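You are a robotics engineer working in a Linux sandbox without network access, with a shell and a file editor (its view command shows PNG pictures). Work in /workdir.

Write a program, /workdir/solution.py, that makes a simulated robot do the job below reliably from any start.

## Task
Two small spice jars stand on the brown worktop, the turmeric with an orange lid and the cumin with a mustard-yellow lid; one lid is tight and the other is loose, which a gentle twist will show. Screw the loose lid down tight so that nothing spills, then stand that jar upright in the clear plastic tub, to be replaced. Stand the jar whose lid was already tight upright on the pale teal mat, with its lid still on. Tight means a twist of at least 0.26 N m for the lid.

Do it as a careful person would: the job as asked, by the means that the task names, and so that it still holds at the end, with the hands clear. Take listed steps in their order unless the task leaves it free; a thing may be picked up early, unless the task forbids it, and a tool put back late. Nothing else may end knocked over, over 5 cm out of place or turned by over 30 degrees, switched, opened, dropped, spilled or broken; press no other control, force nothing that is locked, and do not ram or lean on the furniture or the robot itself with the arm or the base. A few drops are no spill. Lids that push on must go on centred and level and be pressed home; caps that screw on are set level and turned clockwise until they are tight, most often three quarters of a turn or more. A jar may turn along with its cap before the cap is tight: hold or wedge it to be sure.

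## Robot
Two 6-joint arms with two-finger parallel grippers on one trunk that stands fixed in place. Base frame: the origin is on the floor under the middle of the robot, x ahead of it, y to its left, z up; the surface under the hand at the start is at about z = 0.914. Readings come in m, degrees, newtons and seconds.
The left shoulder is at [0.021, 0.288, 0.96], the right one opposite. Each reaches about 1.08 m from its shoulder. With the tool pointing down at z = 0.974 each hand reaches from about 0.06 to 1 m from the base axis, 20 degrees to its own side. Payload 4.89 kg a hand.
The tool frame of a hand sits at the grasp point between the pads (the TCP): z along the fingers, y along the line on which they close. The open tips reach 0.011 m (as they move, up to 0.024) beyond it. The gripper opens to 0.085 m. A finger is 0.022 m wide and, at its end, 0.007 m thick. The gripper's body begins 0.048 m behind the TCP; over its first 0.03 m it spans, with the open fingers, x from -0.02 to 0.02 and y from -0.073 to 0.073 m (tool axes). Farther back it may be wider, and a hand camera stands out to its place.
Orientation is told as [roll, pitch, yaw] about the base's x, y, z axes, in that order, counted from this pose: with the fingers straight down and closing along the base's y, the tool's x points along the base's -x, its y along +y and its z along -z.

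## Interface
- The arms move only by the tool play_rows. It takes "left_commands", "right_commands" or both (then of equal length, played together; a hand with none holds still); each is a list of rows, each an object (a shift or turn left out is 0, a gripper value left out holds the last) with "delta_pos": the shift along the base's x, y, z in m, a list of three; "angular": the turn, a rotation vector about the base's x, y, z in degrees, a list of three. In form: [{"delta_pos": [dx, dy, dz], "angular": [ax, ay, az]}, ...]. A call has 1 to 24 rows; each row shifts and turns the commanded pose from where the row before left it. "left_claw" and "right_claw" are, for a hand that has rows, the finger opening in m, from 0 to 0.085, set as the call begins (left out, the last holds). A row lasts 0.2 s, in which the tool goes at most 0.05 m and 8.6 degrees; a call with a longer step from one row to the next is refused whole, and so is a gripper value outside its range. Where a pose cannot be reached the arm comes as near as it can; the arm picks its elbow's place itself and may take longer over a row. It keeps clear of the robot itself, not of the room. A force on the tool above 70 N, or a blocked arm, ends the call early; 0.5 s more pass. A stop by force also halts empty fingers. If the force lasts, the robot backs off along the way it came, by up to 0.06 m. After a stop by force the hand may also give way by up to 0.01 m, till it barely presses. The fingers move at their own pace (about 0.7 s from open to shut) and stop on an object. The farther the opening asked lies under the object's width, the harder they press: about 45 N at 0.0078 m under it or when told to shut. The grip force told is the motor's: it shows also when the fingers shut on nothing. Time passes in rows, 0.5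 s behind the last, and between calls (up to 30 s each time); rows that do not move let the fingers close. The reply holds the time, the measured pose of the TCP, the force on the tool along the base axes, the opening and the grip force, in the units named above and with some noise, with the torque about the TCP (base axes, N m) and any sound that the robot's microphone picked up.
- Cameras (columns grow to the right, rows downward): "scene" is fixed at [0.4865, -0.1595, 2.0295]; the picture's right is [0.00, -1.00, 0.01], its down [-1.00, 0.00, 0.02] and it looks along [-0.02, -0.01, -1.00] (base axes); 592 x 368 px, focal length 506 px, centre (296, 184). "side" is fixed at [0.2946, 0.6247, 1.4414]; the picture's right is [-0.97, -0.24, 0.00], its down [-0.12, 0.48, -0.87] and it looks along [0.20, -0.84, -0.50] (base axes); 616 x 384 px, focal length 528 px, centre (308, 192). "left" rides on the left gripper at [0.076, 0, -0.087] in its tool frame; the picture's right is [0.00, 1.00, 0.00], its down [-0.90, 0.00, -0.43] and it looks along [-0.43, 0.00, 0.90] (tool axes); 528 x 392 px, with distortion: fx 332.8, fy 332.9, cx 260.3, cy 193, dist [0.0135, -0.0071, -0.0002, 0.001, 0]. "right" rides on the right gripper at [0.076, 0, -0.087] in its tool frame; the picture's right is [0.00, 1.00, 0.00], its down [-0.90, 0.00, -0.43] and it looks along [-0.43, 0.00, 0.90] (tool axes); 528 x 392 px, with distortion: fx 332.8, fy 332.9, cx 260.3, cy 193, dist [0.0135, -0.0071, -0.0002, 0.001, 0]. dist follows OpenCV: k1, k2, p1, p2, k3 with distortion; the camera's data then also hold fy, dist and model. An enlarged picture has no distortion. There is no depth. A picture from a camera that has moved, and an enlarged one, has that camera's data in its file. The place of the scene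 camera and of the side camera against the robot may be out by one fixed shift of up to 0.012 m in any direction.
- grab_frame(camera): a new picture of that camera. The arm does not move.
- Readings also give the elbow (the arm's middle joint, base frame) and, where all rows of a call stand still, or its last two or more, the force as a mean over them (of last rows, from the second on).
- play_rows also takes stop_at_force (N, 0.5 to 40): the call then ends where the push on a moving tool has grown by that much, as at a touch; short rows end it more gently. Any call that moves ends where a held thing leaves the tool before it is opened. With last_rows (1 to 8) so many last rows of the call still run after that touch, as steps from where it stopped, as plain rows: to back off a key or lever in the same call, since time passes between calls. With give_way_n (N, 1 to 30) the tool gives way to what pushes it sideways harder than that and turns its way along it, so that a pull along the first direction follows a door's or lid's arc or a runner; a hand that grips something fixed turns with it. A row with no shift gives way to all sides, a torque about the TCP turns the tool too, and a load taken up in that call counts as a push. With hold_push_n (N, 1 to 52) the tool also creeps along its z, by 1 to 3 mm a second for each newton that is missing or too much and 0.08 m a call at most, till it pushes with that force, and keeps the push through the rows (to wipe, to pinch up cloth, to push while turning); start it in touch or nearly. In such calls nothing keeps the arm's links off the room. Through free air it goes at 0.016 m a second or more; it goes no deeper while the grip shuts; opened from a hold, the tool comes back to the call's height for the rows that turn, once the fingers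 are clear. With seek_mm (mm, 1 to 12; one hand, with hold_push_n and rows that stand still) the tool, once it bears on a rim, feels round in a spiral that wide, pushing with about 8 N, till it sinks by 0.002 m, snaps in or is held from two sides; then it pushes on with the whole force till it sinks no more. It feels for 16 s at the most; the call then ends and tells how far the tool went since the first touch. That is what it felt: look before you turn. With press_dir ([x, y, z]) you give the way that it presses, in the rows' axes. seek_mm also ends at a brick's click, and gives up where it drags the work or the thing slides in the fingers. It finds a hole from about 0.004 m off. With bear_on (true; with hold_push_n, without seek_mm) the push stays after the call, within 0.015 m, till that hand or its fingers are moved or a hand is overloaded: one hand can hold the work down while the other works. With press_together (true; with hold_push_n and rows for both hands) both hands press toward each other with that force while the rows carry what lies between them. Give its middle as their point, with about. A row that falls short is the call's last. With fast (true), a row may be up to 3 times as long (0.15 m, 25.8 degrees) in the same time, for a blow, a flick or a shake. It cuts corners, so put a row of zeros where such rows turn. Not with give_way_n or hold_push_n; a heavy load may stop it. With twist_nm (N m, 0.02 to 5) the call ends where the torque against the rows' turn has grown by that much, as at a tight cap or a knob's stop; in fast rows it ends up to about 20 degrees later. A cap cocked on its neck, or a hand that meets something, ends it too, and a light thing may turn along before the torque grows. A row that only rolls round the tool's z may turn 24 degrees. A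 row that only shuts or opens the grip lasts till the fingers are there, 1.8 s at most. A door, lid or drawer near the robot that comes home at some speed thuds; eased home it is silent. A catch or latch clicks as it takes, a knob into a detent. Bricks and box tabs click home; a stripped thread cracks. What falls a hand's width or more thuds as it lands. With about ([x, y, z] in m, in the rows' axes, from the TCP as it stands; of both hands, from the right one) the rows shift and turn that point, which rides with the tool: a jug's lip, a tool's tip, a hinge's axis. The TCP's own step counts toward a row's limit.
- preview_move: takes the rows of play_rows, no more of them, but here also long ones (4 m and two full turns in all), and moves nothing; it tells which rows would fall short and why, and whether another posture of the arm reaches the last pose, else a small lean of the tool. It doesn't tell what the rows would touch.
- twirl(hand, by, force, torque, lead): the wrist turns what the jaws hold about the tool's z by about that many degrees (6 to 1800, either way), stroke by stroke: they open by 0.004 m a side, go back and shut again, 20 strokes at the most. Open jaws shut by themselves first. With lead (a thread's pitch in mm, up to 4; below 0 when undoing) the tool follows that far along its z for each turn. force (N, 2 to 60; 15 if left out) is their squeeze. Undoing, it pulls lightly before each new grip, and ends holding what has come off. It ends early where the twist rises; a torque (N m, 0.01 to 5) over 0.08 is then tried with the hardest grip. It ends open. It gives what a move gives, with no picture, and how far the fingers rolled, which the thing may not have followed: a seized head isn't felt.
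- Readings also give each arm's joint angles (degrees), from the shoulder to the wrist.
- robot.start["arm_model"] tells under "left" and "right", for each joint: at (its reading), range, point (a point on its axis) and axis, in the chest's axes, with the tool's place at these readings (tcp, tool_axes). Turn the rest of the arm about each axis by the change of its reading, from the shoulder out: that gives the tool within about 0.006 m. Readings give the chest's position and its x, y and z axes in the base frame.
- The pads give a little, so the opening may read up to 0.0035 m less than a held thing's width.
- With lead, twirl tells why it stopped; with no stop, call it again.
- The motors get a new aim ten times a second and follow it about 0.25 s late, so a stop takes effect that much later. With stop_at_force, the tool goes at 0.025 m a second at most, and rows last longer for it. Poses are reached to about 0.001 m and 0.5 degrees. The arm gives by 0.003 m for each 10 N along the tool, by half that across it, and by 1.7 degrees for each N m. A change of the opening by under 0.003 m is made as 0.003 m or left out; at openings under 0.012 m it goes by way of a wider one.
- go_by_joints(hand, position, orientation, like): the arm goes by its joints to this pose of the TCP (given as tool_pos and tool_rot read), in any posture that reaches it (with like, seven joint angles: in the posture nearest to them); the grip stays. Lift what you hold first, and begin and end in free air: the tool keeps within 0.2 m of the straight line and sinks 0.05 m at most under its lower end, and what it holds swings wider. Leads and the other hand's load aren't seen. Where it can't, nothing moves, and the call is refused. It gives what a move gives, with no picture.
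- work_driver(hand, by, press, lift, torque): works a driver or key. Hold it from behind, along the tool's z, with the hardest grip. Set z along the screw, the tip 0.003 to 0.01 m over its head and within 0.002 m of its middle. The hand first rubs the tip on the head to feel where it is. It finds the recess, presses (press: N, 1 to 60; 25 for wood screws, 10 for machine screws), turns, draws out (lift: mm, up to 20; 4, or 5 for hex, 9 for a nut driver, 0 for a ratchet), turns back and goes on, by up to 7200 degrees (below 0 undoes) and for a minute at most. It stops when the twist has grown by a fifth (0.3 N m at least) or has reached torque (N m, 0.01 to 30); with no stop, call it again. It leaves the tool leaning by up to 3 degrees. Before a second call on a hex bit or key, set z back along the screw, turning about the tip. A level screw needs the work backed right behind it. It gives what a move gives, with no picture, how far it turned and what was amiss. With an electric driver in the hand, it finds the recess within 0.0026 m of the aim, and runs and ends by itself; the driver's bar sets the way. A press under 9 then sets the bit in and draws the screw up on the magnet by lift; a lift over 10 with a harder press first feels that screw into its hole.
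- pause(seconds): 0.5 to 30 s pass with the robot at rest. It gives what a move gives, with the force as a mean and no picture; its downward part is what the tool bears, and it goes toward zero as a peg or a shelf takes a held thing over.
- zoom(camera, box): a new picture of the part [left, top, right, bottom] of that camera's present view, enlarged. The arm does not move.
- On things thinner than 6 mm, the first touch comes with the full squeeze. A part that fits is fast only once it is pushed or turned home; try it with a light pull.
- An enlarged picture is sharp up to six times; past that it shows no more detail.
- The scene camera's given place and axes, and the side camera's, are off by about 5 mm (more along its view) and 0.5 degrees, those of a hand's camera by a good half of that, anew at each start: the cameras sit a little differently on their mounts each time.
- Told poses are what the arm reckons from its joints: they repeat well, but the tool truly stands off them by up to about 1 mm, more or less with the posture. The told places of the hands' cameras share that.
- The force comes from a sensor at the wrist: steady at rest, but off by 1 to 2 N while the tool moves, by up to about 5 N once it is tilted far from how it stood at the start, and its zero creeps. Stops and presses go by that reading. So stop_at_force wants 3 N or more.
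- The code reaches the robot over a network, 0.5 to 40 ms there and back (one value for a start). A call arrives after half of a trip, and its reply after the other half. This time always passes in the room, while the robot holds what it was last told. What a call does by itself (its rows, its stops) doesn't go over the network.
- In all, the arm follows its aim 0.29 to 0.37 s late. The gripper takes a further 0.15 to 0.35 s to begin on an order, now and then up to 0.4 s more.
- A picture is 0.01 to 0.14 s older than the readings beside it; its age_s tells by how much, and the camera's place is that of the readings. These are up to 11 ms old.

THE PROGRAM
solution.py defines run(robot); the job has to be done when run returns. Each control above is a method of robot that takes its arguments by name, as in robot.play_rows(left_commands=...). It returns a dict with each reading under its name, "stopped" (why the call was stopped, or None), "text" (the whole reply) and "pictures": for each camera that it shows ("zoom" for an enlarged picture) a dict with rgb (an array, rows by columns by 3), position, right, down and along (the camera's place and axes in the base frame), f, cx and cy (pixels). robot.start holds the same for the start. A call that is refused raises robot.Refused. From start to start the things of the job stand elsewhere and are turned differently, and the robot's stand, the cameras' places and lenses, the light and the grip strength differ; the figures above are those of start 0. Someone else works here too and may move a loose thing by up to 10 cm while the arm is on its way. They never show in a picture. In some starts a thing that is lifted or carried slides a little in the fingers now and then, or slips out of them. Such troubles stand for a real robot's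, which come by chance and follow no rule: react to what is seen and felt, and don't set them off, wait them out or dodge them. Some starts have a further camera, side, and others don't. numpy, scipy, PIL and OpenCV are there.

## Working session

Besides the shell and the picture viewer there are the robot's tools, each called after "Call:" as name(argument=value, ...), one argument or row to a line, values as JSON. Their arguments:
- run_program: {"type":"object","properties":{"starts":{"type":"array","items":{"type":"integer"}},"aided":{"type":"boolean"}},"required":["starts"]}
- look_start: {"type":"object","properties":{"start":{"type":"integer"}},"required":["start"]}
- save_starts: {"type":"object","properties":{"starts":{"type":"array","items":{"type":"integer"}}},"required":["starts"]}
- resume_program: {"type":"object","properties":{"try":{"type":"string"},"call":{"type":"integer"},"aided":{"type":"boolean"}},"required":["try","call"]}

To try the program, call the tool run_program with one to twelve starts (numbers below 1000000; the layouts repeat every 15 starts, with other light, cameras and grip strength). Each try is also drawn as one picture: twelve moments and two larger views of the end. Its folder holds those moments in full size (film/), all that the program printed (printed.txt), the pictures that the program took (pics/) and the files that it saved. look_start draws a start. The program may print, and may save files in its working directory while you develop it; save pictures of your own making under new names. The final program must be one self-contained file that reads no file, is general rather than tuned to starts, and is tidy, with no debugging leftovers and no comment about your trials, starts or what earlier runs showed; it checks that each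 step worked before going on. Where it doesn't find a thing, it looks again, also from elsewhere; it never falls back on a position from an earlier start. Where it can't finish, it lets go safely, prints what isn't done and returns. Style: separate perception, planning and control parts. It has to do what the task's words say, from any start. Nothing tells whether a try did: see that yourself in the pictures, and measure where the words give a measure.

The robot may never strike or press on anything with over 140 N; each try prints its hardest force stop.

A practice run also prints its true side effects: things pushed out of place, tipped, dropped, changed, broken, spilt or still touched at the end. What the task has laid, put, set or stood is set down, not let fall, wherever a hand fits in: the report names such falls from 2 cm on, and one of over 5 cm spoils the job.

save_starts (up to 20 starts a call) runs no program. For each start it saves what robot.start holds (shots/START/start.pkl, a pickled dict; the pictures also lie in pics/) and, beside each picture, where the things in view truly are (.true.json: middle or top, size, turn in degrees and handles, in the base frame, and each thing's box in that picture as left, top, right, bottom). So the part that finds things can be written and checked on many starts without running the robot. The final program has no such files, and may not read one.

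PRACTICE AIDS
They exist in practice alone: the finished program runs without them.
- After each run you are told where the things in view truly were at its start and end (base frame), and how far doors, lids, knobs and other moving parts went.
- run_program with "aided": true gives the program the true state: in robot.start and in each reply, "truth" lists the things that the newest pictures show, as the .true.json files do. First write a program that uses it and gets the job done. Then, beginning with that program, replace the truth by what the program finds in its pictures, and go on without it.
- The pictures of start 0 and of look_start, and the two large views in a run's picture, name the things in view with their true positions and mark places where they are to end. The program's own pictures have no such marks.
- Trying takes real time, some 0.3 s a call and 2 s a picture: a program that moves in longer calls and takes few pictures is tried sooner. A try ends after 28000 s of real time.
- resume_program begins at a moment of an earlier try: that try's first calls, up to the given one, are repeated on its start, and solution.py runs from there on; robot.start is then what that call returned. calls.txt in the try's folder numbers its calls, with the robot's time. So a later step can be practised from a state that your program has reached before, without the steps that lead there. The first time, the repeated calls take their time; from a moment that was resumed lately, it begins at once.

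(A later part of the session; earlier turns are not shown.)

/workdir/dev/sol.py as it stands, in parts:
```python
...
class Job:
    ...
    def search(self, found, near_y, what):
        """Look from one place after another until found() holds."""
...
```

Call:
run_program(
  starts=[7,8,10,11,12,13,14],
  aided=true,
)

```text
start 7: the program ran to its end; ended at 256 s after 193 calls; force stops 0; side effects: none; picture: runs/010_start7/film.png
truly, at the start (base frame, m): spice jar middle [0.574, 0.089, 0.964], turned 115.0 degrees; notions tub top [0.54, -0.25, 0.918], turned -94.0 degrees; spice jar middle [0.666, 0.056, 0.964], turned 170.0 degrees; drying mat middle [0.73, -0.455, 0.917], turned -90.0 degrees; notions tub middle [0.54, -0.25, 0.939], turned -90.0 degrees; pitcher lid middle [0.771, -0.247, 1.171], turned -62.0 degrees; lid middle [0.574, 0.089, 1.011], turned 115.0 degrees; water pitcher middle [0.762, -0.231, 1.039], turned -62.0 degrees; glass jar middle [0.7, -0.412, 1.012], turned -90.0 degrees; lid middle [0.666, 0.056, 1.008], turned 170.0 degrees; coffee machine switch middle [0.815, -0.158, 0.932], turned to -7.0 degrees (shut -7.0, open 7.0); mixing bowl middle [0.855, -0.472, 1.074], turned -90.0 degrees; coffee jug middle [0.871, -0.1, 1.02], turned 180.0 degrees
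truly, at the end (base frame, m): spice jar middle [0.538, -0.25, 0.968], turned 75.0 degrees; notions tub top [0.54, -0.25, 0.918], turned -94.0 degrees; spice jar middle [0.562, -0.39, 0.97], turned 141.0 degrees; drying mat middle [0.73, -0.455, 0.917], turned -90.0 degrees; lid middle [0.562, -0.39, 1.014], turned 141.0 degrees; lid middle [0.538, -0.25, 1.013], turned 174.0 degrees; pitcher lid middle [0.771, -0.247, 1.171], turned -62.0 degrees; glass jar middle [0.7, -0.412, 1.012], turned -90.0 degrees; notions tub middle [0.54, -0.25, 0.939], turned -90.0 degrees; water pitcher middle [0.762, -0.231, 1.039], turned -62.0 degrees; mixing bowl middle [0.855, -0.472, 1.074], turned -90.0 degrees; coffee machine switch middle [0.815, -0.158, 0.932], turned to -7.0 degrees (shut -7.0, open 7.0); cooking pot middle [0.855, -0.472, 0.99], turned -90.0 degrees; tea towel middle [0.379, 0.363, 0.726], its own corners [[0.366, 0.467, 0.6], [0.371, 0.27, 0.592], [0.396, 0.264, 0.635], [0.395, 0.459, 0.631]], 9% lying open; coffee jug middle [0.871, -0.1, 1.02], turned 180.0 degrees; corner cupboard drawer middle [0.671, -0.403, 0.766], slid to 0.0 (shut 0.0, open 0.38)
truly, parts that move: coffee machine switch turns from -7 (shut) to 7 (open) degrees: -7 at the start, -7 to -7 on the way, -7 at the end; coffee machine lid turns from 0 (shut) to 100 (open) degrees: -0 at the start, -0 to -0 on the way, -0 at the end; corner cupboard drawer slides from 0 (shut) to 380 (open) mm: 0 at the start, 0 to 0 on the way, 0 at the end; pan cupboard drawer slides from 0 (shut) to 380 (open) mm: 0 at the start, 0 to 0 on the way, 0 at the end
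Done: the orange lid was loose and is tight; its jar is in the tub, the yellow one on the mat.
calls 193 pics 67 t 256.3 cpu 12

start 8: the program ran to its end; ended at 209 s after 156 calls; force stops 0; side effects: none; picture: runs/010_start8/film.png
truly, at the start (base frame, m): spice jar middle [0.7, -0.022, 0.964], turned 11.0 degrees; notions tub top [0.54, -0.25, 0.918], turned -94.0 degrees; spice jar middle [0.54, 0.023, 0.964], turned 42.0 degrees; drying mat middle [0.73, -0.455, 0.917], turned -90.0 degrees; lid middle [0.54, 0.023, 1.008], turned 42.0 degrees; lid middle [0.7, -0.022, 1.011], turned 11.0 degrees; notions tub middle [0.54, -0.25, 0.939], turned -90.0 degrees; pitcher lid middle [0.771, -0.247, 1.171], turned -62.0 degrees; glass jar middle [0.7, -0.412, 1.012], turned -90.0 degrees; water pitcher middle [0.762, -0.231, 1.039], turned -62.0 degrees
truly, at the end (base frame, m): spice jar middle [0.539, -0.25, 0.968], turned -8.0 degrees; notions tub top [0.54, -0.25, 0.918], turned -94.0 degrees; spice jar middle [0.559, -0.389, 0.97], turned 43.0 degrees; drying mat middle [0.73, -0.455, 0.917], turned -90.0 degrees; lid middle [0.559, -0.389, 1.014], turned 43.0 degrees; lid middle [0.539, -0.249, 1.013], turned 92.0 degrees; pitcher lid middle [0.771, -0.247, 1.171], turned -62.0 degrees; glass jar middle [0.7, -0.412, 1.012], turned -90.0 degrees; notions tub middle [0.54, -0.25, 0.939], turned -90.0 degrees; water pitcher middle [0.762, -0.231, 1.039], turned -62.0 degrees; mixing bowl middle [0.855, -0.472, 1.074], turned -90.0 degrees; cooking pot middle [0.855, -0.472, 0.99], turned -90.0 degrees; tea towel middle [0.379, 0.363, 0.726], its own corners [[0.366, 0.467, 0.6], [0.371, 0.27, 0.592], [0.396, 0.264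, 0.635], [0.395, 0.459, 0.631]], 9% lying open; coffee jug middle [0.871, -0.1, 1.02], turned 180.0 degrees; corner cupboard drawer middle [0.671, -0.403, 0.766], slid to 0.0 (shut 0.0, open 0.38); coffee machine lid middle [0.938, -0.099, 1.22], turned to -0.0 degrees (shut 0.0, open 100.0)
truly, parts that move: coffee machine switch turns from -7 (shut) to 7 (open) degrees: -7 at the start, -7 to -7 on the way, -7 at the end; corner cupboard drawer slides from 0 (shut) to 380 (open) mm: 0 at the start, 0 to 0 on the way, 0 at the end; coffee machine lid turns from 0 (shut) to 100 (open) degrees: -0 at the start, -0 to -0 on the way, -0 at the end; pan cupboard drawer slides from 0 (shut) to 380 (open) mm: 0 at the start, 0 to 0 on the way, 0 at the end; front right burner knob turns from 0 (shut) to -180 (open) degrees: 0 at the start, 0 to 0 on the way, 0 at the end
Done: the orange lid was loose and is tight; its jar is in the tub, the yellow one on the mat.
calls 156 pics 55 t 208.6 cpu 9

start 10: the program ran to its end; ended at 250 s after 183 calls; force stops 0; side effects: none; picture: runs/010_start10/film.png
truly, at the start (base frame, m): spice jar middle [0.692, -0.07, 0.964], turned -159.0 degrees; notions tub top [0.54, -0.3, 0.918], turned -94.0 degrees; spice jar middle [0.627, 0.011, 0.964], turned -114.0 degrees; drying mat middle [0.73, -0.505, 0.917], turned -90.0 degrees; notions tub middle [0.54, -0.3, 0.939], turned -90.0 degrees; glass jar middle [0.7, -0.462, 1.012], turned -90.0 degrees; pitcher lid middle [0.771, -0.297, 1.171], turned -62.0 degrees; lid middle [0.627, 0.011, 1.008], turned -114.0 degrees; water pitcher middle [0.762, -0.281, 1.039], turned -62.0 degrees; microwave start button middle [0.672, 0.139, 1.444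], slid to -0.0 (shut 0.0, open 0.002); lid middle [0.692, -0.07, 1.011], turned -159.0 degrees; mixing bowl middle [0.855, -0.522, 1.074], turned -90.0 degrees; cooking pot middle [0.855, -0.522, 0.99], turned -90.0 degrees; corner cupboard drawer middle [0.671, -0.453, 0.766], slid to 0.0 (shut 0.0, open 0.38)
truly, at the end (base frame, m): spice jar middle [0.539, -0.298, 0.968], turned 176.0 degrees; notions tub top [0.54, -0.3, 0.918], turned -94.0 degrees; spice jar middle [0.561, -0.437, 0.97], turned -105.0 degrees; drying mat middle [0.73, -0.505, 0.917], turned -90.0 degrees; lid middle [0.539, -0.298, 1.013], turned -84.0 degrees; lid middle [0.561, -0.437, 1.014], turned -105.0 degrees; pitcher lid middle [0.771, -0.297, 1.171], turned -62.0 degrees; notions tub middle [0.54, -0.3, 0.939], turned -90.0 degrees; water pitcher middle [0.762, -0.281, 1.039], turned -62.0 degrees; glass jar middle [0.7, -0.462, 1.012], turned -90.0 degrees; coffee machine switch middle [0.815, -0.208, 0.932], turned to -7.0 degrees (shut -7.0, open 7.0); mixing bowl middle [0.855, -0.522, 1.074], turned -90.0 degrees; tea towel middle [0.379, 0.313, 0.726], its own corners [[0.366, 0.417, 0.6], [0.371, 0.22, 0.592], [0.396, 0.214, 0.635], [0.395, 0.409, 0.631]], 9% lying open; coffee jug middle [0.871, -0.15, 1.02], turned 180.0 degrees; cooking pot middle [0.855, -0.522, 0.99], turned -90.0 degrees; coffee machine lid middle [0.938, -0.15, 1.22], turned to -0.0 degrees (shut 0.0, open 100.0)
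truly, parts that move: microwave start button slides from 0 (shut) to 2 (open) mm: -0 at the start, -0 to -0 on the way, -0 at the end; corner cupboard drawer slides from 0 (shut) to 380 (open) mm: 0 at the start, 0 to 0 on the way, 0 at the end; coffee machine switch turns from -7 (shut) to 7 (open) degrees: -7 at the start, -7 to -7 on the way, -7 at the end; coffee machine lid turns from 0 (shut) to 100 (open) degrees: -0 at the start, -0 to -0 on the way, -0 at the end; pan cupboard drawer slides from 0 (shut) to 380 (open) mm: 0 at the start, 0 to 0 on the way, 0 at the end
Done: the orange lid was loose and is tight; its jar is in the tub, the yellow one on the mat.
calls 183 pics 61 t 249.6 cpu 9

start 11: the program ran to its end; ended at 212 s after 159 calls; force stops 0; side effects: none; picture: runs/010_start11/film.png
truly, at the start (base frame, m): spice jar middle [0.577, -0.087, 0.964], turned 50.0 degrees; notions tub top [0.59, -0.3, 0.918], turned -94.0 degrees; spice jar middle [0.675, -0.076, 0.964], turned 101.0 degrees; drying mat middle [0.78, -0.505, 0.917], turned -90.0 degrees; lid middle [0.577, -0.087, 1.011], turned 50.0 degrees; lid middle [0.675, -0.076, 1.008], turned 101.0 degrees; glass jar middle [0.75, -0.462, 1.012], turned -90.0 degrees; notions tub middle [0.59, -0.3, 0.939], turned -90.0 degrees; pitcher lid middle [0.821, -0.297, 1.171], turned -62.0 degrees; water pitcher middle [0.812, -0.281, 1.039], turned -62.0 degrees
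truly, at the end (base frame, m): spice jar middle [0.588, -0.3, 0.968], turned 18.0 degrees; notions tub top [0.59, -0.3, 0.918], turned -94.0 degrees; spice jar middle [0.61, -0.441, 0.97], turned 101.0 degrees; drying mat middle [0.78, -0.505, 0.917], turned -90.0 degrees; lid middle [0.588, -0.3, 1.013], turned 118.0 degrees; lid middle [0.61, -0.441, 1.014], turned 101.0 degrees; pitcher lid middle [0.821, -0.297, 1.171], turned -62.0 degrees; notions tub middle [0.59, -0.3, 0.939], turned -90.0 degrees; water pitcher middle [0.812, -0.281, 1.039], turned -62.0 degrees; glass jar middle [0.75, -0.462, 1.012], turned -90.0 degrees; coffee machine switch middle [0.865, -0.208, 0.932], turned to -7.0 degrees (shut -7.0, open 7.0); mixing bowl middle [0.905, -0.522, 1.074], turned -90.0 degrees; tea towel middle [0.429, 0.313, 0.726], its own corners [[0.416, 0.417, 0.6], [0.421, 0.22, 0.592], [0.446, 0.214, 0.635], [0.445, 0.409, 0.631]], 9% lying open; coffee jug middle [0.921, -0.15, 1.02], turned 180.0 degrees; cooking pot middle [0.905, -0.522, 0.99], turned -90.0 degrees; coffee machine lid middle [0.988, -0.149, 1.22], turned to -0.0 degrees (shut 0.0, open 100.0)
truly, parts that move: coffee machine switch turns from -7 (shut) to 7 (open) degrees: -7 at the start, -7 to -7 on the way, -7 at the end; coffee machine lid turns from 0 (shut) to 100 (open) degrees: -0 at the start, -0 to -0 on the way, -0 at the end; pan cupboard drawer slides from 0 (shut) to 380 (open) mm: 0 at the start, 0 to 0 on the way, 0 at the end; corner cupboard drawer slides from 0 (shut) to 380 (open) mm: 0 at the start, 0 to 0 on the way, 0 at the end
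Done: the orange lid was loose and is tight; its jar is in the tub, the yellow one on the mat.
calls 159 pics 54 t 211.6 cpu 8

start 12: the program ran to its end; ended at 218 s after 162 calls; force stops 0; side effects: none; picture: runs/010_start12/film.png
truly, at the start (base frame, m): spice jar middle [0.705, -0.007, 0.964], turned 52.0 degrees; notions tub top [0.54, -0.25, 0.918], turned -94.0 degrees; spice jar middle [0.546, 0.06, 0.964], turned -126.0 degrees; drying mat middle [0.73, -0.455, 0.917], turned -90.0 degrees; notions tub middle [0.54, -0.25, 0.939], turned -90.0 degrees; lid middle [0.546, 0.06, 1.008], turned -126.0 degrees; pitcher lid middle [0.771, -0.247, 1.171], turned -62.0 degrees; glass jar middle [0.7, -0.412, 1.012], turned -90.0 degrees; water pitcher middle [0.762, -0.231, 1.039], turned -62.0 degrees; microwave start button middle [0.672, 0.19, 1.444], slid to -0.0 (shut 0.0, open 0.002); microwave stop button middle [0.672, 0.234, 1.444], slid to -0.0 (shut 0.0, open 0.002); lid middle [0.705, -0.007, 1.011], turned 52.0 degrees; mixing bowl middle [0.855, -0.472, 1.074], turned -90.0 degrees; coffee machine switch middle [0.815, -0.158, 0.932], turned to -7.0 degrees (shut -7.0, open 7.0)
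truly, at the end (base frame, m): spice jar middle [0.54, -0.251, 0.968], turned 32.0 degrees; notions tub top [0.54, -0.25, 0.918], turned -94.0 degrees; spice jar middle [0.561, -0.389, 0.97], turned -115.0 degrees; drying mat middle [0.73, -0.455, 0.917], turned -90.0 degrees; lid middle [0.561, -0.389, 1.014], turned -115.0 degrees; lid middle [0.54, -0.251, 1.013], turned 131.0 degrees; pitcher lid middle [0.771, -0.247, 1.171], turned -62.0 degrees; glass jar middle [0.7, -0.412, 1.012], turned -90.0 degrees; notions tub middle [0.54, -0.25, 0.939], turned -90.0 degrees; water pitcher middle [0.762, -0.231, 1.039], turned -62.0 degrees; mixing bowl middle [0.855, -0.472, 1.074], turned -90.0 degrees; cooking pot middle [0.855, -0.472, 0.99], turned -90.0 degrees; tea towel middle [0.379, 0.363, 0.726], its own corners [[0.366, 0.467, 0.6], [0.371, 0.27, 0.592], [0.396, 0.264, 0.635], [0.395, 0.459, 0.631]], 9% lying open; coffee jug middle [0.871, -0.1, 1.02], turned 180.0 degrees; corner cupboard drawer middle [0.671, -0.403, 0.766], slid to 0.0 (shut 0.0, open 0.38); coffee machine lid middle [0.938, -0.099, 1.22], turned to -0.0 degrees (shut 0.0, open 100.0)
truly, parts that move: microwave start button slides from 0 (shut) to 2 (open) mm: -0 at the start, -0 to -0 on the way, -0 at the end; microwave stop button slides from 0 (shut) to 2 (open) mm: -0 at the start, -0 to -0 on the way, -0 at the end; coffee machine switch turns from -7 (shut) to 7 (open) degrees: -7 at the start, -7 to -7 on the way, -7 at the end; corner cupboard drawer slides from 0 (shut) to 380 (open) mm: 0 at the start, 0 to 0 on the way, 0 at the end; coffee machine lid turns from 0 (shut) to 100 (open) degrees: -0 at the start, -0 to -0 on the way, -0 at the end; pan cupboard drawer slides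 from 0 (shut) to 380 (open) mm: 0 at the start, 0 to 0 on the way, 0 at the end; front right burner knob turns from 0 (shut) to -180 (open) degrees: 0 at the start, 0 to 0 on the way, 0 at the end
Done: the orange lid was loose and is tight; its jar is in the tub, the yellow one on the mat.
calls 162 pics 58 t 217.7 cpu 8

start 13: the program ran to its end; ended at 217 s after 156 calls; force stops 0; side effects: none; picture: runs/010_start13/film.png
truly, at the start (base frame, m): spice jar middle [0.658, 0.045, 0.964], turned 116.0 degrees; notions tub top [0.49, -0.25, 0.918], turned -94.0 degrees; spice jar middle [0.496, 0.108, 0.964], turned 20.0 degrees; drying mat middle [0.68, -0.455, 0.917], turned -90.0 degrees; lid middle [0.496, 0.108, 1.008], turned 20.0 degrees; lid middle [0.658, 0.045, 1.011], turned 116.0 degrees; notions tub middle [0.49, -0.25, 0.939], turned -90.0 degrees; pitcher lid middle [0.721, -0.247, 1.171], turned -62.0 degrees; glass jar middle [0.65, -0.412, 1.012], turned -90.0 degrees; water pitcher middle [0.712, -0.231, 1.039], turned -62.0 degrees; mixing bowl middle [0.805, -0.472, 1.074], turned -90.0 degrees; coffee jug middle [0.821, -0.1, 1.02], turned 180.0 degrees
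truly, at the end (base frame, m): spice jar middle [0.49, -0.25, 0.968], turned 95.0 degrees; notions tub top [0.49, -0.25, 0.918], turned -94.0 degrees; spice jar middle [0.513, -0.39, 0.97], turned 31.0 degrees; drying mat middle [0.68, -0.455, 0.917], turned -90.0 degrees; lid middle [0.513, -0.39, 1.014], turned 31.0 degrees; lid middle [0.49, -0.25, 1.013], turned -165.0 degrees; pitcher lid middle [0.721, -0.247, 1.171], turned -62.0 degrees; glass jar middle [0.65, -0.412, 1.012], turned -90.0 degrees; notions tub middle [0.49, -0.25, 0.939], turned -90.0 degrees; water pitcher middle [0.712, -0.231, 1.039], turned -62.0 degrees; mixing bowl middle [0.805, -0.472, 1.074], turned -90.0 degrees; cooking pot middle [0.805, -0.472, 0.99], turned -90.0 degrees; tea towel middle [0.329, 0.363, 0.726], its own corners [[0.316, 0.467, 0.6], [0.321, 0.27, 0.592], [0.346, 0.264, 0.635], [0.345, 0.459, 0.631]], 9% lying open; coffee jug middle [0.821, -0.1, 1.02], turned 180.0 degrees; corner cupboard drawer middle [0.621, -0.403, 0.766], slid to 0.0 (shut 0.0, open 0.38); coffee machine lid middle [0.888, -0.099, 1.22], turned to -0.0 degrees (shut 0.0, open 100.0)
truly, parts that move: coffee machine switch turns from -7 (shut) to 7 (open) degrees: -7 at the start, -7 to -7 on the way, -7 at the end; corner cupboard drawer slides from 0 (shut) to 380 (open) mm: 0 at the start, 0 to 0 on the way, 0 at the end; coffee machine lid turns from 0 (shut) to 100 (open) degrees: -0 at the start, -0 to -0 on the way, -0 at the end; pan cupboard drawer slides from 0 (shut) to 380 (open) mm: 0 at the start, 0 to 0 on the way, 0 at the end
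Done: the orange lid was loose and is tight; its jar is in the tub, the yellow one on the mat.
calls 156 pics 55 t 217.1 cpu 8

start 14: the program ran to its end; ended at 197 s after 158 calls; force stops 0; side effects: none; picture: runs/010_start14/film.png
truly, at the start (base frame, m): spice jar middle [0.545, 0.053, 0.964], turned -4.0 degrees; notions tub top [0.59, -0.25, 0.918], turned -94.0 degrees; spice jar middle [0.619, -0.035, 0.964], turned 174.0 degrees; drying mat middle [0.78, -0.455, 0.917], turned -90.0 degrees; lid middle [0.545, 0.053, 1.011], turned -4.0 degrees; glass jar middle [0.75, -0.412, 1.012], turned -90.0 degrees; lid middle [0.619, -0.035, 1.008], turned 174.0 degrees; notions tub middle [0.59, -0.25, 0.939], turned -90.0 degrees; pitcher lid middle [0.821, -0.247, 1.171], turned -62.0 degrees; water pitcher middle [0.812, -0.231, 1.039], turned -62.0 degrees; microwave start button middle [0.722, 0.189, 1.444], slid to -0.0 (shut 0.0, open 0.002); mixing bowl middle [0.905, -0.472, 1.074], turned -90.0 degrees; cooking pot middle [0.905, -0.472, 0.99], turned -90.0 degrees
truly, at the end (base frame, m): spice jar middle [0.589, -0.25, 0.968], turned 5.0 degrees; spice jar middle [0.611, -0.39, 0.97], turned 174.0 degrees; drying mat middle [0.78, -0.455, 0.917], turned -90.0 degrees; lid middle [0.611, -0.39, 1.014], turned 174.0 degrees; lid middle [0.589, -0.25, 1.013], turned 107.0 degrees; pitcher lid middle [0.821, -0.247, 1.171], turned -62.0 degrees; glass jar middle [0.75, -0.412, 1.012], turned -90.0 degrees; notions tub middle [0.59, -0.25, 0.939], turned -90.0 degrees; water pitcher middle [0.812, -0.231, 1.039], turned -62.0 degrees; mixing bowl middle [0.905, -0.472, 1.074], turned -90.0 degrees; coffee machine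 switch middle [0.865, -0.158, 0.932], turned to -7.0 degrees (shut -7.0, open 7.0); cooking pot middle [0.905, -0.472, 0.99], turned -90.0 degrees; tea towel middle [0.429, 0.363, 0.726], its own corners [[0.416, 0.467, 0.6], [0.421, 0.27, 0.592], [0.446, 0.264, 0.635], [0.445, 0.459, 0.631]], 9% lying open; coffee jug middle [0.921, -0.1, 1.02], turned 180.0 degrees; corner cupboard drawer middle [0.721, -0.403, 0.766], slid to 0.0 (shut 0.0, open 0.38)
truly, parts that move: microwave start button slides from 0 (shut) to 2 (open) mm: -0 at the start, -0 to -0 on the way, -0 at the end; coffee machine switch turns from -7 (shut) to 7 (open) degrees: -7 at the start, -7 to -7 on the way, -7 at the end; corner cupboard drawer slides from 0 (shut) to 380 (open) mm: 0 at the start, 0 to 0 on the way, 0 at the end; coffee machine lid turns from 0 (shut) to 100 (open) degrees: -0 at the start, -0 to -0 on the way, -0 at the end; pan cupboard drawer slides from 0 (shut) to 380 (open) mm: 0 at the start, 0 to 0 on the way, 0 at the end; front right burner knob turns from 0 (shut) to -180 (open) degrees: 0 at the start, 0 to 0 on the way, 0 at the end
Done: the orange lid was loose and is tight; its jar is in the tub, the yellow one on the mat.
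calls 158 pics 58 t 197.2 cpu 9
```

```bash
cd /workdir; cat > dev/sum.py <<'E'
import sys,glob,re,numpy as np
for d in sorted(glob.glob('/workdir/runs/'+sys.argv[1]+'*'),key=lambda s:(s.split('_')[0],int(s.split('start')[-1].split('_')[0]))):
    try: L=open(d+'/log.txt').read().split('\n')
    except: continue
    picks=sum('pick/grip' in l for l in L); rims=[]; ev=[]
    base=None
    for i,l in enumerate(L):
        if '> rim' in l:
            v=l.split()[-1]; v=None if v=='None' else float(v)
            if 'pick/' in L[i-1]: base=v; ev.append('|')
            elif v is None: ev.append('None')
            elif base is not None and abs(v-base)>3:
                z=[x for x in L[:i] if ' r [' in x][-1]; ev.append('%.0f@%s'%(v-base,re.search(r'r \[.*?, .*?, (.*?)\]',z).group(1)[:5]))
        if 'STOP' in l and 'lower' not in l and 'screw' not in l: ev.append('STOP:'+' '.join(l.split()[:3:2]))
        if 'heard' in l: ev.append(l.split()[0]+re.search(r"heard: (.*?)'",l).group(1))
        if 'MOVED' in l: ev.append(l.split()[0]+l[l.index('MOVED'):])
    T=[float(re.search(r' T(\S+)',l).group(1)) for l in L if 'twist_until' in l]
    eye=[l.split('eye')[1].strip() for l in L if '> eye' in l]
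    print(d.split('/')[-1],'T',T[-1] if T else None,'search',sum('search/' in l and ' pic' not in l for l in L),'eye',eye[-1:] ,' '.join(ev), open(d+'/printed.txt').read()[:5])
E
python dev/sum.py 010
```

```text
010_start7 T 0.39 search 9 eye ['[-1.6  0.4  8.3]'] | | 16@1.004 | 12@1.004 | | 14@1.004 | Done:
010_start8 T 0.39 search 6 eye ['[-1.5  2.2  1.6]'] | | | Done:
010_start10 T 0.4 search 6 eye ['[-0.2  2.7  1.8]'] | | | 4@1.003 | 14@1.004 | 15@1.004 | Done:
010_start11 T 0.39 search 6 eye ['[ 1.  -1.  -1.4]'] | | 12@1.004 | | Done:
010_start12 T 0.42 search 6 eye ['[-1.  -2.3 -0.5]'] | | | Done:
010_start13 T 0.41 search 6 eye ['[ 1.1 -0.6 -3.2]'] | | | Done:
010_start14 T 0.4 search 6 eye ['[-0.2 -0.3 -3. ]'] | | | Done:
```

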